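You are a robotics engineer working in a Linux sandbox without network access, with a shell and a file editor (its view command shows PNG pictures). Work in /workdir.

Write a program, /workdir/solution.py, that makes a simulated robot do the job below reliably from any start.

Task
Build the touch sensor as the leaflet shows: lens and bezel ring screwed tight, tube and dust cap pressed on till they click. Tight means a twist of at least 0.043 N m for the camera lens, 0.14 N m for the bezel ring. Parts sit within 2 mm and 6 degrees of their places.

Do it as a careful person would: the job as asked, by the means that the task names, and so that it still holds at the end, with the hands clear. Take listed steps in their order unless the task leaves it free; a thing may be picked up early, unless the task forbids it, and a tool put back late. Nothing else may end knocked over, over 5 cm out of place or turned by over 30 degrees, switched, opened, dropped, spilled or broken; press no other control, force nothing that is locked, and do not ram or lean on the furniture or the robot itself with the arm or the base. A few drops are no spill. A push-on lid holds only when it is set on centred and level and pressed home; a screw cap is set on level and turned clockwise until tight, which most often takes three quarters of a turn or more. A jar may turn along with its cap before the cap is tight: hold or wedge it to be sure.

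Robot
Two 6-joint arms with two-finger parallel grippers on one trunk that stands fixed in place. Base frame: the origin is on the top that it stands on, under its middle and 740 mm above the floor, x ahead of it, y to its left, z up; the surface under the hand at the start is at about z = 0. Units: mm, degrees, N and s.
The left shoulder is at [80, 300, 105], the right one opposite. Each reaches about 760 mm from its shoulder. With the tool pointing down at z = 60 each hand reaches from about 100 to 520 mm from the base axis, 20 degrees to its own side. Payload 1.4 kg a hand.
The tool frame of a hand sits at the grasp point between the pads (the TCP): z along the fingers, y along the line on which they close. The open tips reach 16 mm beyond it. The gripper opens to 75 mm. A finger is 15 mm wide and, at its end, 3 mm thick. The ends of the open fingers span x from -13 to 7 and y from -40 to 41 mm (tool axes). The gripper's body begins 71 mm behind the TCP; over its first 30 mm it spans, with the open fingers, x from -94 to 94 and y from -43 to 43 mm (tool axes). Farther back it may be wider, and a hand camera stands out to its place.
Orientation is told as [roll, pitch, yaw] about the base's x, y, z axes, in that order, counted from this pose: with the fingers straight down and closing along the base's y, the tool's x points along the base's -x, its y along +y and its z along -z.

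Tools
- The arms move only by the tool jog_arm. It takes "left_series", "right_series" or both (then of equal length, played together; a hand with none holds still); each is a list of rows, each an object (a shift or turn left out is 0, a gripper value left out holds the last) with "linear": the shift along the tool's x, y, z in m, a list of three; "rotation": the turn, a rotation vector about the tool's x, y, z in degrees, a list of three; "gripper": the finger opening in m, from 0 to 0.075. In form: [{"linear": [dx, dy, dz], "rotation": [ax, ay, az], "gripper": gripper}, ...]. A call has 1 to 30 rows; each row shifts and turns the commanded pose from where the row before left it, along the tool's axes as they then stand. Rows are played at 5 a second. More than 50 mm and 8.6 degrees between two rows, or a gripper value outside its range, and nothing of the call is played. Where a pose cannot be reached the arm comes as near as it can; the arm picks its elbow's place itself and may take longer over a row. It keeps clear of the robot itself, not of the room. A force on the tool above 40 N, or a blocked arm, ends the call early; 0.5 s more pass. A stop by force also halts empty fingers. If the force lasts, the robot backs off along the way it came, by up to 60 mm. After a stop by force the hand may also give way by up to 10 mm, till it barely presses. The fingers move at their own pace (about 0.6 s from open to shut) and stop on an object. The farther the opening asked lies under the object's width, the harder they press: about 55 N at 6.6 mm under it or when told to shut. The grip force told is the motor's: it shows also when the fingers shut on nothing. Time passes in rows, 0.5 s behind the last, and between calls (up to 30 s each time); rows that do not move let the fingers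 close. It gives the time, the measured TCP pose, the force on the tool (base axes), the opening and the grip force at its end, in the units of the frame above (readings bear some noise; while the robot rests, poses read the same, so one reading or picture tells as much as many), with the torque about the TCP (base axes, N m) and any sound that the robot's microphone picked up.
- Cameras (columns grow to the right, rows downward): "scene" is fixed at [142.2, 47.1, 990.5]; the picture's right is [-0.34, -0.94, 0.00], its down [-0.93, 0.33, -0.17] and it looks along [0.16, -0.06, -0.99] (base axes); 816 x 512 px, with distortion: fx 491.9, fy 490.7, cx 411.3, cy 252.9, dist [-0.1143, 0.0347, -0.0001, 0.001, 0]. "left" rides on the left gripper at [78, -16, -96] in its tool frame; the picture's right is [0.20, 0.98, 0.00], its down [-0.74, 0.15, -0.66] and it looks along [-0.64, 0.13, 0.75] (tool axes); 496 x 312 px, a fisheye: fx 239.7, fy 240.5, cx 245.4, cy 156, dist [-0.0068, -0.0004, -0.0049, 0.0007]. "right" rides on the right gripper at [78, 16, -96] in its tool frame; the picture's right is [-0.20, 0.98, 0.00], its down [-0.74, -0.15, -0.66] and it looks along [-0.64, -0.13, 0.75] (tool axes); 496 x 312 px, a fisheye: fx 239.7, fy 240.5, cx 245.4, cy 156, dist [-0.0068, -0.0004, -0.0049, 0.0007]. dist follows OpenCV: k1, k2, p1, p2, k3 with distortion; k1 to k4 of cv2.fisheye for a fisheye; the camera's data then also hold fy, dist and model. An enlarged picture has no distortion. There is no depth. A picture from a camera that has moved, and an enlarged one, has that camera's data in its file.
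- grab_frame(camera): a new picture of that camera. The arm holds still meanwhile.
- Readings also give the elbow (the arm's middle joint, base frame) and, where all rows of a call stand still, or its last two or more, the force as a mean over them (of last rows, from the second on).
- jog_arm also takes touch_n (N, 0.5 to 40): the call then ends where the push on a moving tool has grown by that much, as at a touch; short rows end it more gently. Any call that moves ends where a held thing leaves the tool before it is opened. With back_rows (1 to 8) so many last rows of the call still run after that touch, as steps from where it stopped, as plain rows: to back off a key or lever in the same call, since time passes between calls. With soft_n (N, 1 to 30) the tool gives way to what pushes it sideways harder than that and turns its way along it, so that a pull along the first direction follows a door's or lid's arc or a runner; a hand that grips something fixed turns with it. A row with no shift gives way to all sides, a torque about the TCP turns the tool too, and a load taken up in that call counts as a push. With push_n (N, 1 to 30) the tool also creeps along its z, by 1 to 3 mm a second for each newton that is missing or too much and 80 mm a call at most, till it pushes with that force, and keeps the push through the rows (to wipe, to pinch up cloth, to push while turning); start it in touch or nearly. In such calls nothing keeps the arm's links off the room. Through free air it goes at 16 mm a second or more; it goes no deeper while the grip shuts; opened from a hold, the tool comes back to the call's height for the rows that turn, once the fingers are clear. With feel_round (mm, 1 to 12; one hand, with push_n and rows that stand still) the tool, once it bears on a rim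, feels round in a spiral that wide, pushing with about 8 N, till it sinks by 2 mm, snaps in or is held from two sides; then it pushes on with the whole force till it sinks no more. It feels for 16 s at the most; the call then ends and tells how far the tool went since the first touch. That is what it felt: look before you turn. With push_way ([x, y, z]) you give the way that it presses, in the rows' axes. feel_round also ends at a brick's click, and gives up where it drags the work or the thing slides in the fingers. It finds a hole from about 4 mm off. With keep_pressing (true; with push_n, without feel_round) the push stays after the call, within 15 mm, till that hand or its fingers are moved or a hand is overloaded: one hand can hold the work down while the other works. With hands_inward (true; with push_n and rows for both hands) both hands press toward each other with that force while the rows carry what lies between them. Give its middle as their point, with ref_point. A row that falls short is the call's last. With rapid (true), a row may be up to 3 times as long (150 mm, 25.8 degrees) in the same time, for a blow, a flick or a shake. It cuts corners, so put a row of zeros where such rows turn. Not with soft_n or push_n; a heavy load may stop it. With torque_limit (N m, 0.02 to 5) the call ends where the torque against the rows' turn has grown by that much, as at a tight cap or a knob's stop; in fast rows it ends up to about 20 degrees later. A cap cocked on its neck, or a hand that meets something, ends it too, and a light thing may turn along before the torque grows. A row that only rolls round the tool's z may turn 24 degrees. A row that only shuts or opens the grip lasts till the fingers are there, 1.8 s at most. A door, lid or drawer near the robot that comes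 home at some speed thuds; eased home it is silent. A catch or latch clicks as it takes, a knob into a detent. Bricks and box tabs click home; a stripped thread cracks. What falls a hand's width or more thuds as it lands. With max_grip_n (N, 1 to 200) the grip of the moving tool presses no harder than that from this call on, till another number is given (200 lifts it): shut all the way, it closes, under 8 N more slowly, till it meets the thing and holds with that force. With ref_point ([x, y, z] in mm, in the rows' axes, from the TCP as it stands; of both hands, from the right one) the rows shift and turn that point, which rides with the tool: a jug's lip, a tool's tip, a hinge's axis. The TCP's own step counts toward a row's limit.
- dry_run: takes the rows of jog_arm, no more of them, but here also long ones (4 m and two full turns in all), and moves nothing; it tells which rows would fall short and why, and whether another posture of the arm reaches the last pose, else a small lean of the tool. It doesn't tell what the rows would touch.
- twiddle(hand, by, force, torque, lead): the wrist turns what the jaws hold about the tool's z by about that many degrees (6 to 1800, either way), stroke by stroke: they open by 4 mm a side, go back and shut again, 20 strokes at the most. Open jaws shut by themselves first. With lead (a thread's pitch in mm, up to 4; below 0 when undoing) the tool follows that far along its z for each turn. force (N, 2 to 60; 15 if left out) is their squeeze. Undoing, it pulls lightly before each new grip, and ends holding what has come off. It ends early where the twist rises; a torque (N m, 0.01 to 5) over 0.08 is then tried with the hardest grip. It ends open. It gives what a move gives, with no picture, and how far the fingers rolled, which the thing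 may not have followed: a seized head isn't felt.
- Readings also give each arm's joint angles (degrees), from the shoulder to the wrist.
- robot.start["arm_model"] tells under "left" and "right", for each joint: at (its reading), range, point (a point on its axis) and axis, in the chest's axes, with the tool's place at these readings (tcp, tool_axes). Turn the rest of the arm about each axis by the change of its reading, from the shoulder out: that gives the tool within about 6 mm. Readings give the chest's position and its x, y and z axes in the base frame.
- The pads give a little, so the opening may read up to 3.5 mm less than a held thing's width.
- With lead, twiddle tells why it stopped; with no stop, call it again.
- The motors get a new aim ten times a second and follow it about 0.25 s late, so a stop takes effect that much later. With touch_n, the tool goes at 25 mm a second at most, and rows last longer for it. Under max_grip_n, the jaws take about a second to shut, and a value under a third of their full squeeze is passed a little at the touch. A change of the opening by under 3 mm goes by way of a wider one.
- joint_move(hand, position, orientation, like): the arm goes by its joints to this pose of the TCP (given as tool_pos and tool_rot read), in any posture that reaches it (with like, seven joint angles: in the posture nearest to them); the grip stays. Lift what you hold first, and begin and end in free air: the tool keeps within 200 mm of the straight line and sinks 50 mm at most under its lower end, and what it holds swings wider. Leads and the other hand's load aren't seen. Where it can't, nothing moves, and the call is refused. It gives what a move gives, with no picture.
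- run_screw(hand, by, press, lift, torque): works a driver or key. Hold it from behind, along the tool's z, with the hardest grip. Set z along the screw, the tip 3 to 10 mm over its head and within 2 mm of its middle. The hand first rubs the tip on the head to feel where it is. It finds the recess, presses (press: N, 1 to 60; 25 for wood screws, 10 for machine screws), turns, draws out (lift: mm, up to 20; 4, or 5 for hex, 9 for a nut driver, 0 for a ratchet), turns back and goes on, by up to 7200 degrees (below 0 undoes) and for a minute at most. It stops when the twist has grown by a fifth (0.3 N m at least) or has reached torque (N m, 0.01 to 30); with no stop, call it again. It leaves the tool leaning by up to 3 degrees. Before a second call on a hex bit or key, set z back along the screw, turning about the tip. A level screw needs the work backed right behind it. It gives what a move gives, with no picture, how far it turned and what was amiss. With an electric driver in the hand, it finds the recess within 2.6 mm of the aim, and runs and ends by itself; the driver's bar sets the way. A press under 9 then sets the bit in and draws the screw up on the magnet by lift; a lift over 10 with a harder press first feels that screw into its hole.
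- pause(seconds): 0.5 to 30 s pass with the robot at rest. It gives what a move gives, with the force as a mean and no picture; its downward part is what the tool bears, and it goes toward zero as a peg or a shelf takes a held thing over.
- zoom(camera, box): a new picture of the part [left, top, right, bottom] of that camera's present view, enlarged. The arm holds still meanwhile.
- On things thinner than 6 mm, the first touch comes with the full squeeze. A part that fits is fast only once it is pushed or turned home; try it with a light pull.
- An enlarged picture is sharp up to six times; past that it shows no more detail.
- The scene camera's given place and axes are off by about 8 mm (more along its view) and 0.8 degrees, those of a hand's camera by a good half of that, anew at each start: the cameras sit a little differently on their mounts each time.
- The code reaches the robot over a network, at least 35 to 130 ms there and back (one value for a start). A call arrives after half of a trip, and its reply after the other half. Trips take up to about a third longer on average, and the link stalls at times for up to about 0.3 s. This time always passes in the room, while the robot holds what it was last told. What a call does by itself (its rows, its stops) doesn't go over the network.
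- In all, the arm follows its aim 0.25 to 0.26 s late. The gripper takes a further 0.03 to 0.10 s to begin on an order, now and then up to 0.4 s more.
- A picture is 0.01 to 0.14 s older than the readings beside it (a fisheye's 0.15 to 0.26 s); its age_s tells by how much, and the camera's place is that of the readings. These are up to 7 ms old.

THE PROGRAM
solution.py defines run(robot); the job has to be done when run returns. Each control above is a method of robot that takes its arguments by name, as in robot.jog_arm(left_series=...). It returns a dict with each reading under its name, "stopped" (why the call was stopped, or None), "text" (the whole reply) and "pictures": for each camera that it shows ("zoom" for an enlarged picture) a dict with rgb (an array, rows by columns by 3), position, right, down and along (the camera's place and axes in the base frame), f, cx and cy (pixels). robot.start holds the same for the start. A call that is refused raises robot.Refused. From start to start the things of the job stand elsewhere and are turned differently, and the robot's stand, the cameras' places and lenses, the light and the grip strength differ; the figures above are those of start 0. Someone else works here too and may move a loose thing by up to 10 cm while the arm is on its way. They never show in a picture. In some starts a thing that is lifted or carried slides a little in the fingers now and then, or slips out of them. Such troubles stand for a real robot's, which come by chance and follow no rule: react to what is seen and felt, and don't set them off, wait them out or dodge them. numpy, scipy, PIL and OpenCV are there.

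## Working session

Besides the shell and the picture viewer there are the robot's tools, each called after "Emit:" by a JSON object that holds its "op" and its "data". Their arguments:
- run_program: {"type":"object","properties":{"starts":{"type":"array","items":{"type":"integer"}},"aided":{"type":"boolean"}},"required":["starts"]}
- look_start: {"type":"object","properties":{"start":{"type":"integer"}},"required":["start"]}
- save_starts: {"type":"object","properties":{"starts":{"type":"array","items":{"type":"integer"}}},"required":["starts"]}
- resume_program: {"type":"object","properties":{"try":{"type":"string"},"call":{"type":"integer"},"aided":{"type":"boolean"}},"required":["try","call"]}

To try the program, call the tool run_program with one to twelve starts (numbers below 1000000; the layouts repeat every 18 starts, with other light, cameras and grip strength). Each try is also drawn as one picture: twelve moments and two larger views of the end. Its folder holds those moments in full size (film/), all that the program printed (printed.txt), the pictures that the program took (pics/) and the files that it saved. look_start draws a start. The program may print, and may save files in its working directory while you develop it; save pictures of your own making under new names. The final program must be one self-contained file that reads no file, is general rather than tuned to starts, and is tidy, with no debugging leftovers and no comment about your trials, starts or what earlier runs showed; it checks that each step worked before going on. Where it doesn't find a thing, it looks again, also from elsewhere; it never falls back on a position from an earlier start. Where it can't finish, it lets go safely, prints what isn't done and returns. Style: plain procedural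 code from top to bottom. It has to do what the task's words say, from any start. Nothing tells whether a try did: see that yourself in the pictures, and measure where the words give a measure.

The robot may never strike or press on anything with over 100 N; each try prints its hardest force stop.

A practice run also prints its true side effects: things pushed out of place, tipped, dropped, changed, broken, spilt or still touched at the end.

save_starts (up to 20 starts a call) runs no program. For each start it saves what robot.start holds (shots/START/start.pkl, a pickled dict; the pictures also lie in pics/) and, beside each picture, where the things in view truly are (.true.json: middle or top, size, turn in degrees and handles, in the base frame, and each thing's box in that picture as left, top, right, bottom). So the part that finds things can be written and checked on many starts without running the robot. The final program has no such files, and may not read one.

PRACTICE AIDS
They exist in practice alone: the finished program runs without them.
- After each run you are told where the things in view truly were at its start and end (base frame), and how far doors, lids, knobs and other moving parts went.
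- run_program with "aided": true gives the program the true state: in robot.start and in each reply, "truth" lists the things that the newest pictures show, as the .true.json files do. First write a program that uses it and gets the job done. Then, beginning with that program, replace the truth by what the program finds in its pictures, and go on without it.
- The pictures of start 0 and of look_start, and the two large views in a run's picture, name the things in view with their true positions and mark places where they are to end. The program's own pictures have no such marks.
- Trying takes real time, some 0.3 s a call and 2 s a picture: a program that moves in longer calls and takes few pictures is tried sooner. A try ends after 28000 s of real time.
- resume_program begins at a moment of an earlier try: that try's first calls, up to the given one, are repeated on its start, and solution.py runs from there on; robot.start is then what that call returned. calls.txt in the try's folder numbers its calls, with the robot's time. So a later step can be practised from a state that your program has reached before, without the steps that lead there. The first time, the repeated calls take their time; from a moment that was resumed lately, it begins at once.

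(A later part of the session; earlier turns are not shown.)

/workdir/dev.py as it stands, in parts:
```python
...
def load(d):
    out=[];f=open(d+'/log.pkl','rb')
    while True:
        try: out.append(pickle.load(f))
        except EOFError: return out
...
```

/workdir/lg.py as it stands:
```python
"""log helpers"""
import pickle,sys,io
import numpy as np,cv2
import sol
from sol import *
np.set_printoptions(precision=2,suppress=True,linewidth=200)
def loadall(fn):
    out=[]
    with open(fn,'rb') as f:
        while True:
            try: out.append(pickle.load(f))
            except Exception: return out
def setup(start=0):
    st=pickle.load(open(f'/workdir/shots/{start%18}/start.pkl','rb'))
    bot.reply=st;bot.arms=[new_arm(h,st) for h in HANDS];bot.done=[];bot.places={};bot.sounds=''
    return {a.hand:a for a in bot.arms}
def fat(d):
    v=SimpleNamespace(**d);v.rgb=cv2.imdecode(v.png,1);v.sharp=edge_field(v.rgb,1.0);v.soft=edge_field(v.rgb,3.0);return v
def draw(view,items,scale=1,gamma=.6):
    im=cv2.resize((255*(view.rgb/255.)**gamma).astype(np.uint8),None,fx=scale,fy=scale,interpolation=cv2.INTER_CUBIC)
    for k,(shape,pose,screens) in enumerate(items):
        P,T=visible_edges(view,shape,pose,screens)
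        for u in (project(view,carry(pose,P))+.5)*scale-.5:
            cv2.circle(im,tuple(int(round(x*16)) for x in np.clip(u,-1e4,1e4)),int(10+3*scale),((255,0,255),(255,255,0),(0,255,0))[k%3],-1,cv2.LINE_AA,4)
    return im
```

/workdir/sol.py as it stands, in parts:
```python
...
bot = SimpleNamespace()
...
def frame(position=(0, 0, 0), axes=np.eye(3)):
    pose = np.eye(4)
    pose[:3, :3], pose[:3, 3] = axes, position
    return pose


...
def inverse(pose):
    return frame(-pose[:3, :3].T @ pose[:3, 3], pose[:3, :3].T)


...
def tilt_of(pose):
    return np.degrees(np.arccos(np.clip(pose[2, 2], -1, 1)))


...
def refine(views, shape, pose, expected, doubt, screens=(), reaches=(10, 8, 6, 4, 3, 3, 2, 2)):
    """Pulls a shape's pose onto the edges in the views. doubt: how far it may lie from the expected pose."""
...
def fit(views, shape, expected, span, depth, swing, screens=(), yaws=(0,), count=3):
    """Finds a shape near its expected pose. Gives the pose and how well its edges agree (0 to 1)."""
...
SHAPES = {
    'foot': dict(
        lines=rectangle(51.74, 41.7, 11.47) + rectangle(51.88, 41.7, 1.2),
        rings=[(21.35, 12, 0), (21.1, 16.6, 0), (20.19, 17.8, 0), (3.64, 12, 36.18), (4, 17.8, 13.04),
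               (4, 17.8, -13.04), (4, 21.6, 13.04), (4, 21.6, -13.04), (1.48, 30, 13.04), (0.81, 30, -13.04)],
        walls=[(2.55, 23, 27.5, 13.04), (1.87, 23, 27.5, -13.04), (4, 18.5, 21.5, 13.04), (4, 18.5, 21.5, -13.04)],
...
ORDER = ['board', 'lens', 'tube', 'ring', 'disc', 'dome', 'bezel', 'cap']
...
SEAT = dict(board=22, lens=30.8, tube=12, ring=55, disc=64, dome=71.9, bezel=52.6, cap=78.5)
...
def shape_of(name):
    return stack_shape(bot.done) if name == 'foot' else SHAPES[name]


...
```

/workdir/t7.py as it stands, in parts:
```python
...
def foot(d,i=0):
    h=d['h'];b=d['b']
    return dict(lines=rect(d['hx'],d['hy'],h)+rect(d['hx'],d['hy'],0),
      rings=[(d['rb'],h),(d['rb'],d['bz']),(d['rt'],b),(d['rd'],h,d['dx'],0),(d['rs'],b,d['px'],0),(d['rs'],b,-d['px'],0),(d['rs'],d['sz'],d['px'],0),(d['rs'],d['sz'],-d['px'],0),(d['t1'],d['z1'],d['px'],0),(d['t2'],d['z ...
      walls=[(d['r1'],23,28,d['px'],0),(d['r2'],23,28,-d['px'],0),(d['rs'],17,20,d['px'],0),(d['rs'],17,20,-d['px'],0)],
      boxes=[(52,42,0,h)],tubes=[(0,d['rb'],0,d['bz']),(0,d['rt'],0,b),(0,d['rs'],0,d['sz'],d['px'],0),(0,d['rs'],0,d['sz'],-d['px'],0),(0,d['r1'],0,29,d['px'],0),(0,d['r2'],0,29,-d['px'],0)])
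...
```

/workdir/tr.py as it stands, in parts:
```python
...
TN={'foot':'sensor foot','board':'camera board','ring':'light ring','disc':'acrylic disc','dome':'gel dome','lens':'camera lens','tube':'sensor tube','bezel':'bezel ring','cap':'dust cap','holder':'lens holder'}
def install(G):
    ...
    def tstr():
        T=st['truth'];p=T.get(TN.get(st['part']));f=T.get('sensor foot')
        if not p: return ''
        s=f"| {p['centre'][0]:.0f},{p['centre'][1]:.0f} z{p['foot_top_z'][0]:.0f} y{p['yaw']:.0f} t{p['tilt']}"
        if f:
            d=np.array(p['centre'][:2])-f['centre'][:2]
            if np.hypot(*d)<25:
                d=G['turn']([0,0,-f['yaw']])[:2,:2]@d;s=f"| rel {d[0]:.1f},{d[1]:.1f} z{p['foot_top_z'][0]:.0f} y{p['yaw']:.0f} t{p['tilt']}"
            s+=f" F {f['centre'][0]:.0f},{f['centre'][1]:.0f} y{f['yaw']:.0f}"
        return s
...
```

View /workdir/pics/m.png

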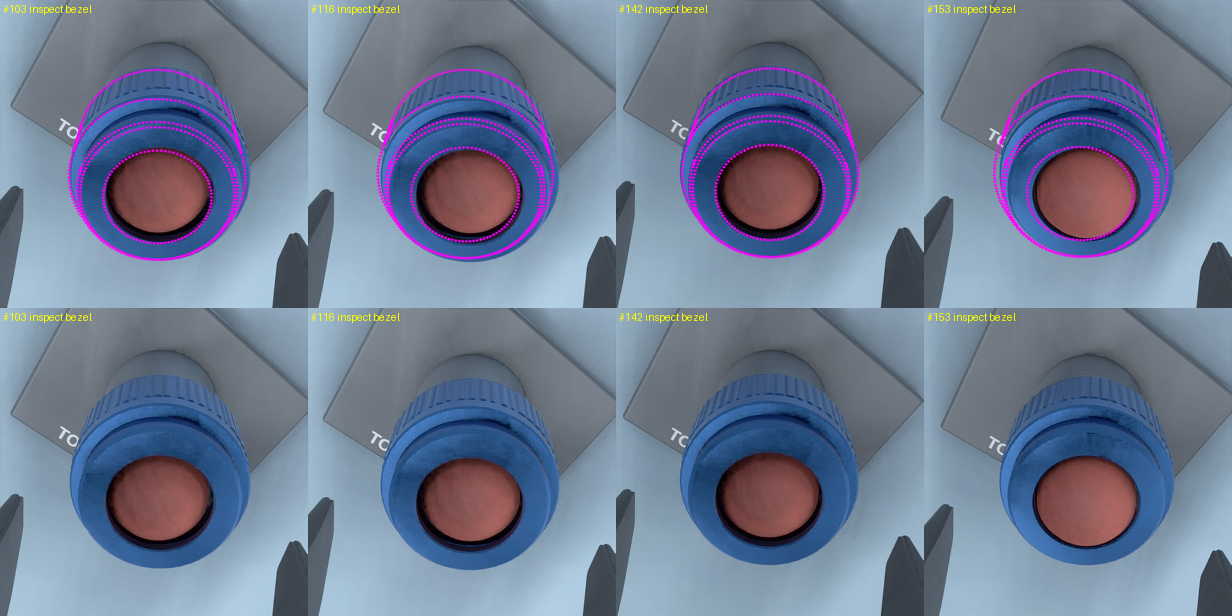

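```bash
cd /workdir && cat > t2.py <<'E'
from lg import *
import glob,tr
setup(0)
rows=[]
for fn in sorted(glob.glob('runs/01[5-7]*/views.pkl')):
    V=loadall(fn)
    for i,d in enumerate(V):
        if not d['tag'].startswith('inspect') or d['part'] not in d['tag']: continue
        name=d['part'];T=d['truth'][tr.TN[name]];F=d['truth']['sensor foot']
        if np.hypot(*(np.array(T['centre'][:2])-F['centre'][:2]))>5: continue
        rows.append((fn.split('/')[1],d,V[i-1]))
pickle.dump(rows,open('insp.pkl','wb'));print(len(rows))
E
python3 t2.py; cat > t3.py <<'E'
from lg import *
import tr
setup(0)
rows=pickle.load(open('insp.pkl','rb'))
seen={}
for run,d,prev in sorted(rows,key=lambda r:ORDER.index(r[1]['part'])):
    name=d['part'];bot.done=d['done'];view=fat(d['view']);foot=d['foot'];T=d['truth'][tr.TN[name]]
    seen[name]=seen.get(name,0)+1
    if name=='lens' and seen[name]%4: continue
    if name=='board' and seen[name]%3: continue
    z=T['foot_top_z'][0]-SEAT[name]
    screens=view.screens+[(shape_of('foot'),foot)];o=[]
    for dxy in (0.2,1.5):
        starts=[foot@frame((0,0,SEAT[name]+r)) for r in (0,2.5,5,8)]
        pose,ag=max((refine([view],SHAPES[name],s,s,[dxy,dxy,5,2,2,3],screens,reaches=(14,10,8,6,4,3,3,2,2) if dxy>1 else (10,8,6,4,3,3,2,2)) for s in starts),key=lambda p:p[1])
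        off=inverse(foot)@pose;o.append(f"xy {off[0,3]:4.1f} {off[1,3]:4.1f} dz {off[2,3]-SEAT[name]-z:4.1f} t{tilt_of(off):.1f} a{ag:.2f}")
    s=foot@frame((0,0,SEAT[name]+2))
    pose,ag=fit([view],SHAPES[name],s,4,5,2,screens)
    off=inverse(foot)@pose;o.append(f"xy {off[0,3]:4.1f} {off[1,3]:4.1f} dz {off[2,3]-SEAT[name]-z:4.1f} t{tilt_of(off):.1f} a{ag:.2f}")
    print(run[:3]+run[9:],name,f'{z:.1f}',' | '.join(o))
E
python3 t3.py
```

```text
129
0161 board 0.0 xy  0.1  0.2 dz -0.8 t0.6 a0.63 | xy  0.3  0.2 dz -0.5 t0.5 a0.65 | xy  0.3  0.2 dz -0.5 t0.5 a0.65
01615 board 0.0 xy  0.1  0.0 dz -0.6 t0.6 a0.60 | xy  0.2  0.0 dz -0.3 t0.5 a0.61 | xy  0.3 -0.0 dz -0.2 t0.4 a0.61
0169 board 0.0 xy  0.0 -0.3 dz -0.2 t0.2 a0.70 | xy  0.0 -0.3 dz -0.2 t0.3 a0.70 | xy  0.0 -0.3 dz -0.2 t0.3 a0.70
0176 board 0.0 xy  0.0 -0.0 dz -0.5 t0.3 a0.68 | xy  0.1 -0.0 dz -0.4 t0.3 a0.69 | xy  0.1  0.0 dz -0.3 t0.3 a0.69
0156 lens 0.2 xy  0.0 -0.0 dz  0.2 t0.8 a0.55 | xy  0.2 -0.3 dz -0.1 t0.4 a0.56 | xy  0.2 -0.4 dz -0.1 t0.2 a0.56
0161 lens 3.2 xy  0.0 -0.0 dz -1.7 t0.7 a0.44 | xy  0.7 -0.2 dz -0.4 t0.7 a0.56 | xy  0.8 -0.2 dz -0.2 t0.6 a0.56
0161 lens 3.2 xy  0.0 -0.0 dz -1.0 t1.5 a0.50 | xy  0.6 -0.2 dz -0.4 t0.7 a0.55 | xy  0.8 -0.2 dz -0.2 t0.7 a0.56
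01610 lens 3.2 xy -0.0  0.0 dz -0.0 t0.5 a0.55 | xy -0.3  0.1 dz -0.4 t0.2 a0.55 | xy -0.3  0.2 dz -0.4 t0.3 a0.56
01610 lens 3.2 xy -0.0 -0.0 dz -0.1 t0.7 a0.56 | xy -0.2 -0.1 dz -0.3 t0.3 a0.56 | xy -0.2 -0.0 dz -0.3 t0.3 a0.56
01612 lens 3.2 xy  0.0  0.0 dz  1.4 t0.5 a0.51 | xy  0.1  0.6 dz  1.9 t0.5 a0.56 | xy  0.1  0.6 dz  1.9 t0.6 a0.56
01612 lens 3.2 xy -0.0  0.0 dz  1.9 t0.6 a0.51 | xy  0.0  0.5 dz  2.4 t0.8 a0.55 | xy -0.0  0.4 dz  2.3 t0.7 a0.55
01615 lens 3.2 xy -0.0 -0.0 dz -0.1 t1.7 a0.54 | xy -0.3 -0.3 dz  0.2 t0.5 a0.53 | xy -0.4 -0.4 dz  0.1 t0.3 a0.53
0166 lens 3.2 xy -0.0 -0.0 dz -4.1 t0.6 a0.48 | xy  1.0  0.3 dz -2.4 t0.4 a0.54 | xy  1.2  0.2 dz -2.2 t0.0 a0.55
0166 lens 3.2 xy  0.0 -0.0 dz -0.4 t0.5 a0.55 | xy -0.0 -0.1 dz -0.5 t0.5 a0.55 | xy  0.1 -0.2 dz -0.5 t0.3 a0.56
0168 lens 3.2 xy  0.0  0.0 dz -0.6 t0.2 a0.56 | xy  0.1  0.1 dz -0.6 t0.3 a0.57 | xy  0.1  0.1 dz -0.6 t0.3 a0.57
0168 lens 3.2 xy  0.0 -0.0 dz -0.2 t0.1 a0.55 | xy  0.2 -0.1 dz -0.4 t0.4 a0.55 | xy  0.2 -0.1 dz -0.4 t0.4 a0.55
0169 lens 3.2 xy -0.0 -0.0 dz -0.8 t0.3 a0.57 | xy -0.1 -0.3 dz -1.0 t0.4 a0.57 | xy -0.1 -0.3 dz -1.1 t0.5 a0.58
0169 lens 3.2 xy -0.0  0.0 dz -0.7 t0.3 a0.55 | xy -0.1 -0.4 dz -0.9 t0.7 a0.57 | xy -0.2 -0.4 dz -1.0 t0.7 a0.58
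0171 lens 3.2 xy  0.0 -0.0 dz -0.3 t0.2 a0.58 | xy  0.0 -0.0 dz -0.3 t0.2 a0.58 | xy  0.0 -0.0 dz -0.3 t0.2 a0.58
0176 lens 3.2 xy  0.0 -0.0 dz -0.5 t0.8 a0.55 | xy  0.2 -0.0 dz -0.4 t0.5 a0.55 | xy  0.2 -0.0 dz -0.3 t0.5 a0.56
0179 lens 3.2 xy  0.0  0.0 dz -0.6 t0.2 a0.58 | xy  0.2  0.0 dz -0.5 t0.3 a0.59 | xy  0.2  0.0 dz -0.5 t0.4 a0.59
0154 tube 0.0 xy -0.0  0.1 dz  0.9 t0.9 a0.56 | xy -0.2  0.4 dz  1.1 t0.7 a0.60 | xy -0.2  0.4 dz  1.1 t0.6 a0.60
0156 tube 0.0 xy -0.0 -0.0 dz -1.4 t1.0 a0.38 | xy  0.8  0.3 dz -0.7 t1.3 a0.44 | xy  0.9  0.4 dz  0.6 t0.5 a0.62
0171 tube 0.0 xy -0.0 -0.1 dz  0.6 t0.9 a0.54 | xy -0.3 -0.8 dz  1.1 t0.3 a0.61 | xy -0.3 -0.8 dz  1.1 t0.3 a0.61
01710 tube 0.0 xy  0.0 -0.1 dz  0.4 t0.8 a0.54 | xy  0.2 -0.6 dz  0.7 t0.4 a0.57 | xy  0.2 -0.6 dz  0.7 t0.4 a0.57
0176 tube 0.0 xy  0.0  0.0 dz -0.8 t0.7 a0.38 | xy  0.6 -0.0 dz -0.5 t1.1 a0.44 | xy  0.8  0.0 dz  0.9 t0.6 a0.62
0178 tube 0.0 xy -0.0  0.0 dz  1.0 t0.8 a0.34 | xy -1.1  1.4 dz  1.9 t1.1 a0.43 | xy -1.1  1.5 dz  2.9 t0.3 a0.59
0179 tube 0.0 xy  0.0  0.0 dz  1.0 t1.0 a0.56 | xy  0.2  0.8 dz  1.2 t0.4 a0.64 | xy  0.2  0.8 dz  1.2 t0.4 a0.63
0154 ring 0.0 xy -0.0  0.0 dz -0.7 t0.3 a0.60 | xy -0.1  0.1 dz -0.6 t0.2 a0.60 | xy -0.1  0.1 dz -0.6 t0.2 a0.61
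0156 ring 0.0 xy -0.1 -0.0 dz  1.4 t1.4 a0.41 | xy -1.1 -0.6 dz -0.5 t0.6 a0.63 | xy -1.1 -0.6 dz -0.6 t0.6 a0.63
0171 ring 0.0 xy  0.1 -0.1 dz -0.9 t0.2 a0.52 | xy  0.1 -0.3 dz -0.6 t0.4 a0.54 | xy  0.1 -0.3 dz -0.6 t0.4 a0.54
01710 ring 0.0 xy  0.1  0.0 dz -1.0 t0.5 a0.61 | xy  0.3 -0.1 dz -0.7 t0.2 a0.62 | xy  0.3 -0.1 dz -0.7 t0.2 a0.62
0176 ring 0.0 xy -0.0  0.1 dz -0.9 t0.3 a0.64 | xy -0.0  0.1 dz -0.9 t0.2 a0.64 | xy -0.0  0.1 dz -0.9 t0.2 a0.64
0178 ring 0.0 xy -0.1 -0.1 dz -0.8 t1.8 a0.47 | xy -0.4 -0.2 dz -1.0 t0.3 a0.55 | xy -0.4 -0.2 dz -1.0 t0.3 a0.55
0179 ring 0.0 xy -0.1 -0.0 dz -0.2 t0.6 a0.61 | xy -0.3 -0.2 dz -0.5 t0.3 a0.62 | xy -0.3 -0.3 dz -0.5 t0.3 a0.62
0154 disc 0.0 xy  0.0  0.0 dz  0.2 t0.8 a0.47 | xy  0.4  0.0 dz -0.2 t0.4 a0.52 | xy  0.5  0.0 dz -0.2 t0.4 a0.53
0156 disc 0.0 xy  0.0 -0.0 dz  0.2 t0.2 a0.53 | xy -0.2 -0.3 dz -0.2 t0.5 a0.58 | xy -0.2 -0.3 dz -0.2 t0.5 a0.58
0171 disc 0.0 xy -0.0 -0.0 dz -0.1 t0.6 a0.41 | xy -0.3 -0.2 dz -0.5 t0.3 a0.43 | xy -0.4 -0.7 dz -0.9 t1.1 a0.53
01710 disc 0.0 xy -0.0 -0.0 dz -0.3 t0.5 a0.50 | xy -0.2 -0.1 dz -0.3 t0.3 a0.56 | xy -0.2 -0.1 dz -0.2 t0.3 a0.55
0176 disc 0.0 xy  0.0 -0.0 dz -1.2 t0.2 a0.55 | xy  0.2 -0.2 dz -0.9 t0.5 a0.58 | xy  0.3 -0.1 dz -0.8 t0.6 a0.58
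0178 disc 0.0 xy -0.0  0.0 dz  0.3 t0.5 a0.57 | xy -0.0  0.0 dz  0.3 t0.4 a0.57 | xy -0.1  0.0 dz  0.3 t0.4 a0.57
0179 disc 0.0 xy -0.0  0.0 dz -0.3 t0.9 a0.52 | xy -0.3  0.1 dz  0.0 t0.4 a0.53 | xy -0.1  0.4 dz -0.7 t0.6 a0.58
0154 dome 0.1 xy -0.1 -0.1 dz -0.4 t1.6 a0.49 | xy -0.5 -0.4 dz -0.4 t0.1 a0.69 | xy -0.5 -0.4 dz -0.4 t0.1 a0.69
0156 dome 0.1 xy  0.0  0.1 dz -1.3 t0.5 a0.58 | xy -0.6  0.7 dz -0.2 t0.4 a0.72 | xy -0.6  0.7 dz -0.2 t0.4 a0.72
0171 dome 0.1 xy -0.1 -0.0 dz -0.7 t0.5 a0.64 | xy -0.2 -0.1 dz -1.0 t0.4 a0.65 | xy -0.2 -0.1 dz -1.0 t0.4 a0.65
01710 dome 0.1 xy -0.2 -0.1 dz  0.3 t1.2 a0.53 | xy -0.7  0.1 dz -0.4 t0.1 a0.68 | xy -0.7  0.1 dz -0.5 t0.1 a0.68
0176 dome 0.1 xy  0.1  0.1 dz -1.1 t1.1 a0.48 | xy  0.4  0.5 dz -0.7 t0.7 a0.69 | xy  0.4  0.5 dz -0.7 t0.7 a0.69
0178 dome 0.1 xy -0.1 -0.1 dz -0.7 t0.5 a0.63 | xy -0.3 -0.4 dz -0.1 t0.1 a0.68 | xy -0.3 -0.4 dz -0.1 t0.1 a0.68
0179 dome 0.1 xy  0.1  0.1 dz  0.7 t1.2 a0.51 | xy  0.7  0.3 dz -0.5 t0.1 a0.66 | xy  0.7  0.3 dz -0.5 t0.1 a0.66
0154 bezel 4.4 xy  0.1 -0.0 dz  0.3 t1.4 a0.47 | xy  0.6 -0.5 dz -0.3 t0.7 a0.56 | xy  0.7 -0.5 dz -0.4 t0.7 a0.56
0156 bezel 4.4 xy -0.2  0.0 dz  0.0 t0.6 a0.61 | xy -0.3  0.0 dz  0.1 t0.5 a0.62 | xy -0.3  0.0 dz  0.1 t0.5 a0.61
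0171 bezel 4.4 xy  0.1  0.0 dz -2.1 t1.8 a0.48 | xy  0.7  0.7 dz -1.4 t0.7 a0.58 | xy  0.7  0.7 dz -1.4 t0.7 a0.58
0171 bezel 0.4 xy  0.1  0.0 dz -2.0 t1.7 a0.50 | xy  0.5  0.6 dz -1.3 t0.8 a0.58 | xy  0.5  0.6 dz -1.3 t0.7 a0.58
01710 bezel 4.4 xy -0.1 -0.0 dz -2.7 t1.3 a0.25 | xy -0.4 -1.8 dz -0.3 t1.2 a0.58 | xy -0.4 -1.9 dz -0.3 t1.1 a0.58
01710 bezel 4.4 xy  0.0 -0.1 dz -2.1 t0.7 a0.48 | xy  0.0 -0.8 dz -1.3 t0.5 a0.55 | xy  0.0 -0.8 dz -1.3 t0.5 a0.55
01710 bezel 0.4 xy  0.0  0.0 dz -1.7 t1.0 a0.18 | xy -1.1 -1.5 dz -0.5 t1.2 a0.60 | xy -1.2 -1.6 dz -0.4 t1.1 a0.60
0176 bezel 4.4 xy  0.0 -0.1 dz  4.4 t0.7 a0.20 | xy -0.4 -0.9 dz -4.7 t0.4 a0.23 | xy  2.2 -4.4 dz  0.6 t0.5 a0.40
0176 bezel 4.4 xy  0.0  0.0 dz -2.8 t1.6 a0.45 | xy  1.1  0.4 dz -2.0 t0.9 a0.54 | xy  1.1  0.4 dz -2.0 t0.9 a0.54
0176 bezel 0.4 xy -0.1  0.0 dz -1.7 t0.3 a0.18 | xy -0.4  0.4 dz -2.0 t0.8 a0.20 | xy  2.4 -0.7 dz -5.1 t0.6 a0.18
0178 bezel 4.4 xy -0.0  0.0 dz -3.2 t1.4 a0.25 | xy -0.3  2.0 dz -0.7 t1.8 a0.53 | xy -0.2  2.3 dz -0.5 t1.5 a0.55
0178 bezel 4.4 xy  0.0  0.0 dz -3.8 t1.1 a0.21 | xy  0.8  1.7 dz -0.6 t1.1 a0.55 | xy  0.8  1.7 dz -0.6 t1.0 a0.55
0178 bezel 4.4 xy  0.1  0.0 dz -3.4 t0.6 a0.24 | xy  0.0  1.3 dz -1.3 t2.1 a0.46 | xy  0.3  2.2 dz -0.2 t1.1 a0.55
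0178 bezel 4.4 xy -0.1 -0.0 dz -3.6 t2.4 a0.37 | xy -1.1  1.1 dz -2.2 t1.7 a0.56 | xy -1.2  1.1 dz -2.2 t1.7 a0.56
0178 bezel 0.4 xy -0.0  0.0 dz -1.6 t0.9 a0.18 | xy  1.1  1.7 dz -0.6 t1.3 a0.57 | xy  1.1  1.7 dz -0.6 t1.2 a0.57
0179 bezel 4.4 xy -0.1 -0.0 dz -2.3 t1.5 a0.49 | xy -0.9 -0.1 dz -1.7 t0.7 a0.60 | xy -0.9 -0.1 dz -1.7 t0.7 a0.60
0179 bezel 0.4 xy -0.0 -0.0 dz -0.5 t1.2 a0.23 | xy -0.3 -1.4 dz -1.3 t2.0 a0.65 | xy -0.3 -1.4 dz -1.3 t2.0 a0.65
0171 cap 0.5 xy  0.1  0.0 dz -2.0 t0.9 a0.51 | xy  0.7 -0.0 dz -1.3 t0.1 a0.65 | xy  0.7 -0.0 dz -1.3 t0.1 a0.65
```

```bash
cd /workdir && cat > t4.py <<'E'
from lg import *
import glob
for fn in sorted(glob.glob('runs/*/log.pkl')):
    L=loadall(fn)
    if not L or not isinstance(L[0],tuple): continue
    for i,e in enumerate(L):
        if len(e)<3 or not isinstance(e[2],dict): continue
        c,k,r=e[:3]
        if 'left the tool' in str(r.get('stopped')):
            h='left' if 'left_series' in k else 'right'
            print(fn,r['t'],r['stopped'][:40])
            for e in L[max(0,i-4):i+3]:
                c,k,r=e[:3]
                if 't' not in r: continue
                tt=[(t['name'],t['centre'],t['tilt']) for t in r.get('truth',()) if np.hypot(*(np.array(t['centre'][:2])-r[h+'_tool_pos'][:2]))<75]
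                print('   ',r['t'],c,len(k.get(h+'_series',[])),r[h+'_grip_width'],r[h+'_tool_pos'],tt)
E
python3 t4.py | cut -c1-260
```

```text
runs/009_start6/log.pkl 273.1 stopped in row 21 (left hand): the held 
    259.6 jog_arm 10 34.5 [266.1, 84.0, 137.7] [('sensor foot', [228.0, 28.0, 15.0], 0), ('acrylic disc', [267.0, 84.0, 118.0], 2)]
    260.4 jog_arm 0 34.5 [266.0, 84.2, 137.8] [('sensor foot', [228.0, 28.0, 15.0], 0), ('acrylic disc', [267.0, 85.0, 118.0], 2)]
    261.2 joint_move 0 34.5 [266.0, 84.1, 137.8] [('sensor foot', [228.0, 28.0, 15.0], 0), ('acrylic disc', [267.0, 85.0, 118.0], 2)]
    267.8 jog_arm 0 34.4 [266.1, 83.6, 138.1] [('sensor foot', [228.0, 28.0, 15.0], 0), ('acrylic disc', [267.0, 84.0, 118.0], 2)]
    273.1 jog_arm 21 0.2 [332.5, 129.7, 48.2] [('acrylic disc', [322.0, 137.0, 7.0], 0)]
    274.9 jog_arm 6 0.2 [329.4, 130.9, 30.5] [('acrylic disc', [322.0, 137.0, 7.0], 0)]
    277.4 jog_arm 1 56.3 [328.9, 130.9, 31.5] [('acrylic disc', [327.0, 146.0, 7.0], 0)]
runs/009_start8/log.pkl 220.2 stopped in row 30 (right hand): the held
    204.4 jog_arm 10 41.6 [262.5, -83.1, 134.6] [('acrylic disc', [269.0, -91.0, 7.0], 0), ('gel dome', [264.0, -82.0, 125.0], 1)]
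    205.2 jog_arm 0 41.6 [262.4, -83.4, 134.8] [('acrylic disc', [269.0, -91.0, 7.0], 0), ('gel dome', [264.0, -83.0, 125.0], 1)]
    206.0 joint_move 0 41.6 [262.5, -83.3, 134.9] [('acrylic disc', [269.0, -91.0, 7.0], 0), ('gel dome', [264.0, -83.0, 126.0], 1)]
    212.5 jog_arm 0 41.6 [262.6, -82.7, 135.2] [('acrylic disc', [269.0, -91.0, 7.0], 0), ('gel dome', [264.0, -82.0, 126.0], 1)]
    220.2 jog_arm 30 0.0 [293.3, -347.2, 40.6] [('gel dome', [287.0, -345.0, 11.0], 0)]
    221.8 jog_arm 5 0.0 [294.3, -347.1, 37.3] [('gel dome', [287.0, -345.0, 11.0], 0)]
    223.0 jog_arm 1 62.0 [299.4, -322.8, 40.6] [('gel dome', [287.0, -345.0, 11.0], 0)]
runs/010_start4/log.pkl 368.5 stopped in row 9 (left hand): the held t
    362.6 jog_arm 1 70.8 [215.9, 210.0, 25.5] [('light ring', [216.0, 207.0, 7.0], 0)]
    364.1 jog_arm 1 47.8 [215.6, 209.5, 25.0] [('light ring', [216.0, 207.0, 7.0], 0)]
    365.6 jog_arm 4 47.8 [216.4, 209.5, 50.9] [('light ring', [217.0, 207.0, 33.0], 1)]
    368.5 jog_arm 18 0.1 [203.1, 164.5, 104.9] [('light ring', [236.0, 198.0, 7.0], 0)]
runs/015_start4/log.pkl 407.4 stopped in row 16 (left hand): the held 
    399.2 jog_arm 1 41.8 [141.8, 95.1, 62.8] [('sensor foot', [137.0, 87.0, 15.0], 0), ('camera board', [137.0, 87.0, 30.0], 0), ('camera lens', [137.0, 87.0, 41.0], 0)]
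    400.1 jog_arm 1 41.8 [139.7, 97.1, 60.1] [('sensor foot', [137.0, 87.0, 15.0], 0), ('camera board', [137.0, 87.0, 30.0], 0), ('camera lens', [137.0, 87.0, 41.0], 0)]
    401.0 jog_arm 1 41.8 [141.4, 97.6, 59.3] [('sensor foot', [137.0, 87.0, 15.0], 0), ('camera board', [137.0, 87.0, 30.0], 0), ('camera lens', [137.0, 87.0, 41.0], 0)]
    403.4 jog_arm 1 18.6 [141.6, 97.8, 59.3] [('sensor foot', [137.0, 87.0, 15.0], 0), ('camera board', [137.0, 87.0, 30.0], 0), ('camera lens', [137.0, 87.0, 41.0], 0)]
    407.4 jog_arm 29 0.0 [151.1, 87.7, 57.6] [('sensor foot', [137.0, 87.0, 15.0], 0), ('camera board', [136.0, 89.0, 31.0], 15), ('camera lens', [137.0, 92.0, 42.0], 15)]
    408.6 jog_arm 1 41.7 [150.7, 86.6, 57.7] [('sensor foot', [136.0, 87.0, 15.0], 0), ('camera board', [136.0, 87.0, 30.0], 0), ('camera lens', [136.0, 87.0, 41.0], 0)]
    409.5 joint_move 0 41.7 [150.5, 86.4, 57.7] [('sensor foot', [136.0, 87.0, 15.0], 0), ('camera board', [136.0, 87.0, 30.0], 0), ('camera lens', [136.0, 87.0, 41.0], 0)]
runs/015_start6/log.pkl 349.7 stopped in row 15 (left hand): the held 
    341.8 jog_arm 1 41.4 [230.5, 29.7, 62.6] [('sensor foot', [227.0, 28.0, 15.0], 0), ('camera board', [228.0, 28.0, 30.0], 0), ('camera lens', [228.0, 28.0, 41.0], 0)]
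    342.6 jog_arm 1 41.4 [230.4, 29.4, 62.5] [('sensor foot', [227.0, 28.0, 15.0], 0), ('camera board', [228.0, 28.0, 30.0], 0), ('camera lens', [228.0, 28.0, 41.0], 0)]
    343.4 jog_arm 1 41.4 [231.9, 30.2, 62.6] [('sensor foot', [227.0, 28.0, 15.0], 0), ('camera board', [228.0, 28.0, 30.0], 0), ('camera lens', [228.0, 28.0, 41.0], 0)]
    345.9 jog_arm 1 18.5 [232.0, 30.5, 62.3] [('sensor foot', [227.0, 28.0, 15.0], 0), ('camera board', [227.0, 28.0, 30.0], 1), ('camera lens', [227.0, 28.0, 41.0], 1)]
    349.7 jog_arm 29 0.5 [236.0, 17.5, 60.3] [('sensor foot', [227.0, 28.0, 15.0], 0), ('camera board', [226.0, 28.0, 32.0], 17), ('camera lens', [222.0, 28.0, 43.0], 17)]
    350.7 jog_arm 1 41.9 [235.6, 16.3, 60.6] [('sensor foot', [227.0, 28.0, 15.0], 0), ('camera board', [228.0, 28.0, 30.0], 0), ('camera lens', [228.0, 28.0, 41.0], 0)]
    351.5 joint_move 0 41.9 [235.5, 16.0, 60.5] [('sensor foot', [227.0, 28.0, 15.0], 0), ('camera board', [228.0, 28.0, 30.0], 0), ('camera lens', [228.0, 28.0, 41.0], 0)]
runs/016_start3/log.pkl 68.4 stopped in row 1 (right hand): the held 
    60.8 joint_move 0 14.4 [424.4, -80.3, 40.2] [('camera board', [424.0, -81.0, 24.0], 0)]
    67.5 jog_arm 30 0.3 [314.6, -158.8, 45.2] [('camera board', [310.0, -201.0, 10.0], 161)]
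    68.4 jog_arm 1 0.3 [314.5, -158.3, 45.4] [('camera board', [310.0, -198.0, 8.0], 180)]
    69.3 jog_arm 1 0.3 [314.5, -158.4, 45.5] [('camera board', [310.0, -198.0, 8.0], 180)]
    70.3 jog_arm 1 13.8 [314.5, -158.3, 45.6] [('camera board', [310.0, -198.0, 8.0], 180)]
runs/017_start10/log.pkl 501.9 stopped in row 4 (left hand): the held t
    497.4 jog_arm 1 57.7 [292.1, 244.9, 22.9] [('acrylic disc', [290.0, 245.0, 7.0], 0), ('lens holder', [255.0, 305.0, 6.0], 0)]
    498.2 jog_arm 1 57.7 [292.3, 245.1, 22.8] [('acrylic disc', [290.0, 245.0, 7.0], 0), ('lens holder', [255.0, 305.0, 6.0], 0)]
    499.7 jog_arm 1 33.9 [292.3, 245.3, 22.9] [('acrylic disc', [290.0, 246.0, 7.0], 0), ('lens holder', [255.0, 305.0, 6.0], 0)]
    501.9 jog_arm 4 0.2 [294.1, 245.5, 42.7] [('acrylic disc', [295.0, 244.0, 7.0], 0), ('lens holder', [255.0, 305.0, 6.0], 0)]
    502.9 jog_arm 1 0.2 [293.9, 245.5, 42.8] [('acrylic disc', [295.0, 244.0, 7.0], 0), ('lens holder', [255.0, 305.0, 6.0], 0)]
    503.9 jog_arm 1 13.9 [294.1, 245.0, 42.8] [('acrylic disc', [295.0, 244.0, 7.0], 0), ('lens holder', [255.0, 305.0, 6.0], 0)]
runs/017_start4/log.pkl 101.4 stopped in row 20 (left hand): the held 
    95.1 jog_arm 4 15.3 [369.3, 282.5, 44.2] [('camera board', [370.0, 284.0, 27.0], 1)]
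    96.8 joint_move 0 15.3 [369.3, 282.3, 44.3] [('camera board', [370.0, 284.0, 27.0], 1)]
    101.4 jog_arm 21 0.0 [135.1, 87.4, 73.0] [('sensor foot', [137.0, 86.0, 15.0], 0), ('camera board', [200.0, 81.0, 15.0], 25)]
    102.3 jog_arm 1 0.0 [135.0, 87.3, 73.0] [('sensor foot', [137.0, 86.0, 15.0], 0), ('camera board', [200.0, 81.0, 15.0], 25)]
    103.5 jog_arm 1 14.2 [135.0, 87.3, 73.1] [('sensor foot', [137.0, 86.0, 15.0], 0), ('camera board', [200.0, 81.0, 15.0], 25)]
```

```bash
cd /workdir && for s in 1 8 10 6 9; do echo start $s; grep " turn " runs/017_start$s/out.txt | awk '{printf "%s ", $4} (NR%57==0){print ""}'; echo; done; grep " turn " runs/017_start8/out.txt | tail -n 26 | cut -c1-170
```

```text
start 1
0.04 0.02 0.01 0.05 0.01 0.02 0.04 0.01 0.02 0.03 0.04 0.01 0.02 0.02 0.02 0.02 0.01 0.00 0.03 0.02 0.01 0.06 0.00 0.04 0.02 -0.01 0.00 0.05 0.03 0.02 0.03 0.00 0.03 0.02 0.03 0.05 -0.02 0.00 0.03 0.04 0.00 0.01 0.04 0.00 0.04 0.01 -0.01 0.00 0.00 0.03 -0.01 0.01 0.01 -0.01 0.07 0.22 0.22 
0.04 0.08 0.07 0.04 0.04 0.05 0.05 0.06 0.05 0.01 0.05 0.09 0.08 0.03 0.11 0.07 0.07 0.07 0.07 0.01 0.08 0.07 0.07 0.06 0.08 0.06 0.05 0.04 0.05 -0.01 0.06 0.05 0.04 0.09 0.06 0.06 0.06 0.03 -0.01 0.06 0.03 0.05 0.04 0.07 0.04 0.02 0.08 0.05 0.11 0.05 0.06 0.02 0.05 0.06 0.15 0.31 0.45 

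start 8
-0.01 0.00 0.05 0.00 0.03 -0.01 0.02 0.01 0.01 0.04 0.01 0.06 0.02 0.04 0.02 0.01 0.03 0.01 0.04 0.01 0.01 0.00 0.06 0.02 0.02 0.04 0.02 0.02 0.02 0.02 0.04 0.00 0.04 0.05 0.02 0.03 0.05 0.04 -0.03 0.04 0.03 0.02 0.04 0.02 0.03 -0.01 0.02 0.05 -0.01 0.03 0.03 0.05 0.02 0.02 0.09 0.18 0.17 
0.04 0.04 0.08 0.03 0.03 0.03 0.06 0.08 0.01 0.06 0.05 0.05 -0.01 0.03 0.04 0.05 0.02 0.04 0.08 0.07 0.06 0.03 0.04 0.04 0.02 0.04 0.04 0.03 0.03 0.03 0.06 0.07 0.05 0.06 0.09 0.01 0.05 0.02 0.02 0.03 0.02 0.06 -0.01 0.06 0.08 0.01 0.03 0.09 0.05 0.04 0.04 0.04 0.01 0.02 0.24 0.33 0.35 

start 10
0.02 0.06 0.02 0.05 0.08 0.04 0.05 0.03 0.07 0.05 0.05 0.05 -0.01 0.02 0.03 -0.01 0.04 0.03 0.03 0.05 0.04 0.03 0.00 0.07 0.01 0.01 0.01 0.02 0.04 0.04 0.06 0.00 0.06 0.02 0.05 0.02 0.06 0.04 0.06 0.04 0.04 0.04 0.07 0.04 0.02 0.05 0.07 0.02 0.01 0.00 0.01 0.01 0.02 0.03 0.10 0.10 0.18 
0.13 0.05 0.05 0.05 0.06 0.06 0.03 0.06 0.01 0.03 0.05 0.03 0.04 0.02 0.02 0.06 0.06 0.05 0.07 0.09 0.05 0.07 -0.01 0.04 0.05 0.07 0.07 0.04 0.05 0.05 0.06 0.04 0.11 0.05 0.05 0.05 0.06 0.01 0.05 0.01 0.06 0.05 0.03 0.08 0.06 0.05 0.07 0.06 0.06 0.02 0.04 0.03 0.05 0.07 0.05 0.15 0.28 
0.26 
start 6
0.03 0.04 0.03 0.01 0.04 0.02 0.03 0.03 0.03 0.02 0.02 0.00 0.03 0.02 0.04 0.02 0.04 0.03 0.02 0.04 0.01 0.02 0.04 0.05 0.03 -0.01 0.01 0.03 0.06 0.04 0.04 0.05 0.04 0.07 -0.01 -0.02 0.03 0.04 0.01 0.01 0.05 0.00 0.02 0.01 -0.01 0.04 0.04 0.02 0.03 0.04 0.03 0.01 0.00 0.06 0.09 0.17 0.14 
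0.12 0.01 0.03 0.00 0.06 0.06 0.09 0.09 0.04 0.05 0.06 0.04 0.07 0.00 0.03 0.06 0.08 0.05 0.03 0.04 0.05 0.05 0.06 0.05 0.03 0.05 0.06 0.05 0.04 0.01 0.07 0.05 0.06 0.06 0.05 0.04 0.05 0.01 0.06 0.04 0.05 0.02 0.02 0.06 0.07 0.03 0.07 0.05 0.06 0.04 0.07 0.06 0.08 0.26 0.26 
start 9
0.01 0.08 0.03 0.00 0.05 -0.01 0.03 0.00 0.04 0.02 0.02 0.03 0.04 0.05 0.01 0.02 0.01 0.02 0.03 0.00 0.01 0.04 0.02 0.04 0.06 0.05 0.02 0.04 0.03 0.03 0.03 0.03 0.01 0.06 0.04 0.06 0.05 0.03 0.06 0.01 0.04 0.01 0.02 0.01 0.02 0.08 0.04 0.00 0.04 0.04 0.05 0.05 0.02 0.04 0.08 0.32 0.24 
0.02 0.06 0.04 0.05 0.00 0.05 0.08 0.02 0.07 0.03 0.06 0.02 0.03 0.01 0.09 0.05 0.04 0.03 0.02 0.05 0.03 0.02 0.04 0.06 0.02 0.04 0.05 0.07 0.03 0.05 0.02 0.01 0.03 0.06 0.03 0.04 0.04 0.07 0.06 0.06 0.05 0.03 0.08 0.08 0.07 0.05 0.06 0.08 0.07 0.04 0.06 0.06 0.06 0.01 0.15 0.29 0.26 

939 turn 66.34 0.07 56.30 [-0.   0.1 -0.6  0.6  0.  -0.2] [0.1, 0.7, 2.9]   | rel 0.0,0.0 z54 y-144 t0 F 161,11 y-4
940 turn 46.97 0.05 55.90 [-0.1 -0.2 -0.6  0.5  0.1 -0.2] [-1.2, 1.7, 3.2]   | rel 0.0,0.0 z54 y-164 t0 F 161,11 y-4
942 turn 27.82 0.06 55.90 [-0.1 -0.6 -0.6  0.2 -0.  -0.2] [-0.5, 1.5, 3.4]   | rel 0.0,0.0 z54 y177 t0 F 161,11 y-4
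943 turn 8.35 0.09 55.90 [-0.1 -1.  -0.2  0.2  0.1 -0.3] [-1.0, 2.5, 2.8]   | rel 0.0,0.0 z54 y157 t0 F 161,11 y-4
945 turn -11.01 0.01 55.90 [-0.2 -1.5  0.5 -0.   0.3 -0.3] [-0.6, -1.2, 3.0]   | rel 0.0,0.0 z54 y138 t0 F 161,11 y-4
946 turn -30.46 0.05 55.90 [-0.4 -1.8  0.8 -0.   0.5 -0.4] [1.3, -3.7, 5.2]   | rel 0.0,0.0 z54 y118 t0 F 161,11 y-4
948 turn -49.88 0.02 55.90 [-0.9 -1.8  0.9  0.   0.6 -0.5] [0.7, -2.7, 5.4]   | rel 0.0,0.0 z54 y99 t0 F 161,11 y-4
949 turn -69.43 0.02 55.90 [-1.2 -1.7  0.8  0.2  0.7 -0.5] [0.0, -2.3, 4.7]   | rel 0.0,0.0 z54 y79 t0 F 161,11 y-4
950 turn -88.75 0.03 55.90 [-1.3 -1.6  0.7  0.4  0.8 -0.5] [-0.4, -1.1, 5.4]   | rel 0.0,0.0 z54 y60 t0 F 161,11 y-4
972 turn 85.82 0.02 56.60 [ 0.2  0.8 -0.2  0.4 -0.2 -0. ] [-1.1, 0.3, 2.4]   | rel 0.0,0.0 z54 y40 t0 F 161,11 y-4
973 turn 66.67 0.06 56.60 [ 0.3  0.1 -0.2  0.2 -0.1 -0.1] [0.0, 0.8, 3.7]   | rel 0.0,0.0 z54 y21 t0 F 161,11 y-4
975 turn 47.58 -0.01 56.60 [ 0.4 -0.3 -0.1  0.   0.  -0.1] [-1.3, 1.3, 2.5]   | rel 0.0,0.0 z54 y2 t0 F 161,11 y-4
976 turn 27.76 0.06 56.60 [ 0.2 -1.   0.4 -0.   0.2 -0.1] [-1.0, 1.8, 2.1]   | rel 0.0,0.0 z54 y-18 t0 F 161,11 y-4
978 turn 7.96 0.08 56.60 [-0.2 -1.4  0.5  0.   0.3 -0.2] [-1.0, 1.6, 3.5]   | rel 0.0,0.0 z53 y-38 t0 F 161,11 y-4
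979 turn -11.46 0.01 56.60 [-0.  -1.7  1.2 -0.   0.5 -0.2] [0.4, -2.0, 5.7]   | rel 0.0,0.0 z53 y-57 t0 F 161,11 y-4
981 turn -30.64 0.03 56.60 [-0.8 -1.7  1.2 -0.2  0.6 -0.4] [1.0, -2.5, 3.9]   | rel 0.0,0.0 z53 y-76 t0 F 161,11 y-4
982 turn -49.88 0.09 56.60 [-1.1 -1.9  1.3 -0.1  0.8 -0.4] [1.1, -2.4, 4.5]   | rel 0.0,0.0 z53 y-96 t0 F 161,11 y-4
983 turn -69.14 0.05 56.60 [-1.3 -1.8  1.1 -0.1  0.9 -0.5] [-0.6, -1.3, 3.5]   | rel 0.0,0.0 z53 y-115 t0 F 161,11 y-4
985 turn -88.47 0.04 56.60 [-1.3 -1.6  1.   0.2  1.3 -0.5] [-0.6, -1.8, 3.1]   | rel 0.0,0.0 z53 y-134 t0 F 161,11 y-4
1004 turn 85.85 0.04 55.70 [ 0.6  1.  -0.   0.5  0.   0. ] [-2.4, 0.1, 2.5]   | rel 0.0,0.0 z53 y-154 t0 F 161,11 y-4
1006 turn 67.12 0.04 55.70 [ 0.5  0.3  0.   0.3  0.  -0. ] [-0.8, 0.1, 3.0]   | rel 0.0,0.0 z53 y-172 t0 F 161,11 y-4
1007 turn 47.86 0.01 55.70 [ 0.6 -0.4 -0.   0.2  0.1 -0.1] [-0.6, 1.0, 2.0]   | rel 0.0,0.0 z53 y168 t0 F 161,11 y-4
1009 turn 28.74 0.02 55.70 [ 0.3 -0.9  0.3  0.2  0.2 -0.1] [0.0, 1.4, 3.4]   | rel 0.0,0.0 z53 y149 t0 F 161,11 y-4
1010 turn 10.52 0.24 55.70 [ 0.1 -1.4  0.7  0.1  0.2 -0.2] [-2.0, 1.4, 2.1]   | rel 0.0,0.0 z53 y131 t0 F 161,11 y-4
1012 turn -6.53 0.33 56.00 [-0.  -3.4  0.7 -0.4  0.1 -0.4] [0.2, 0.7, 2.2]   | rel 0.0,0.0 z53 y117 t0 F 161,11 y-8
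1012 turn -7.76 0.35 55.70 [ 0.1 -3.4  0.7 -0.4  0.3 -0.3] [-0.1, -0.6, 4.0]   | rel 0.0,0.0 z53 y116 t0 F 161,11 y-9
```

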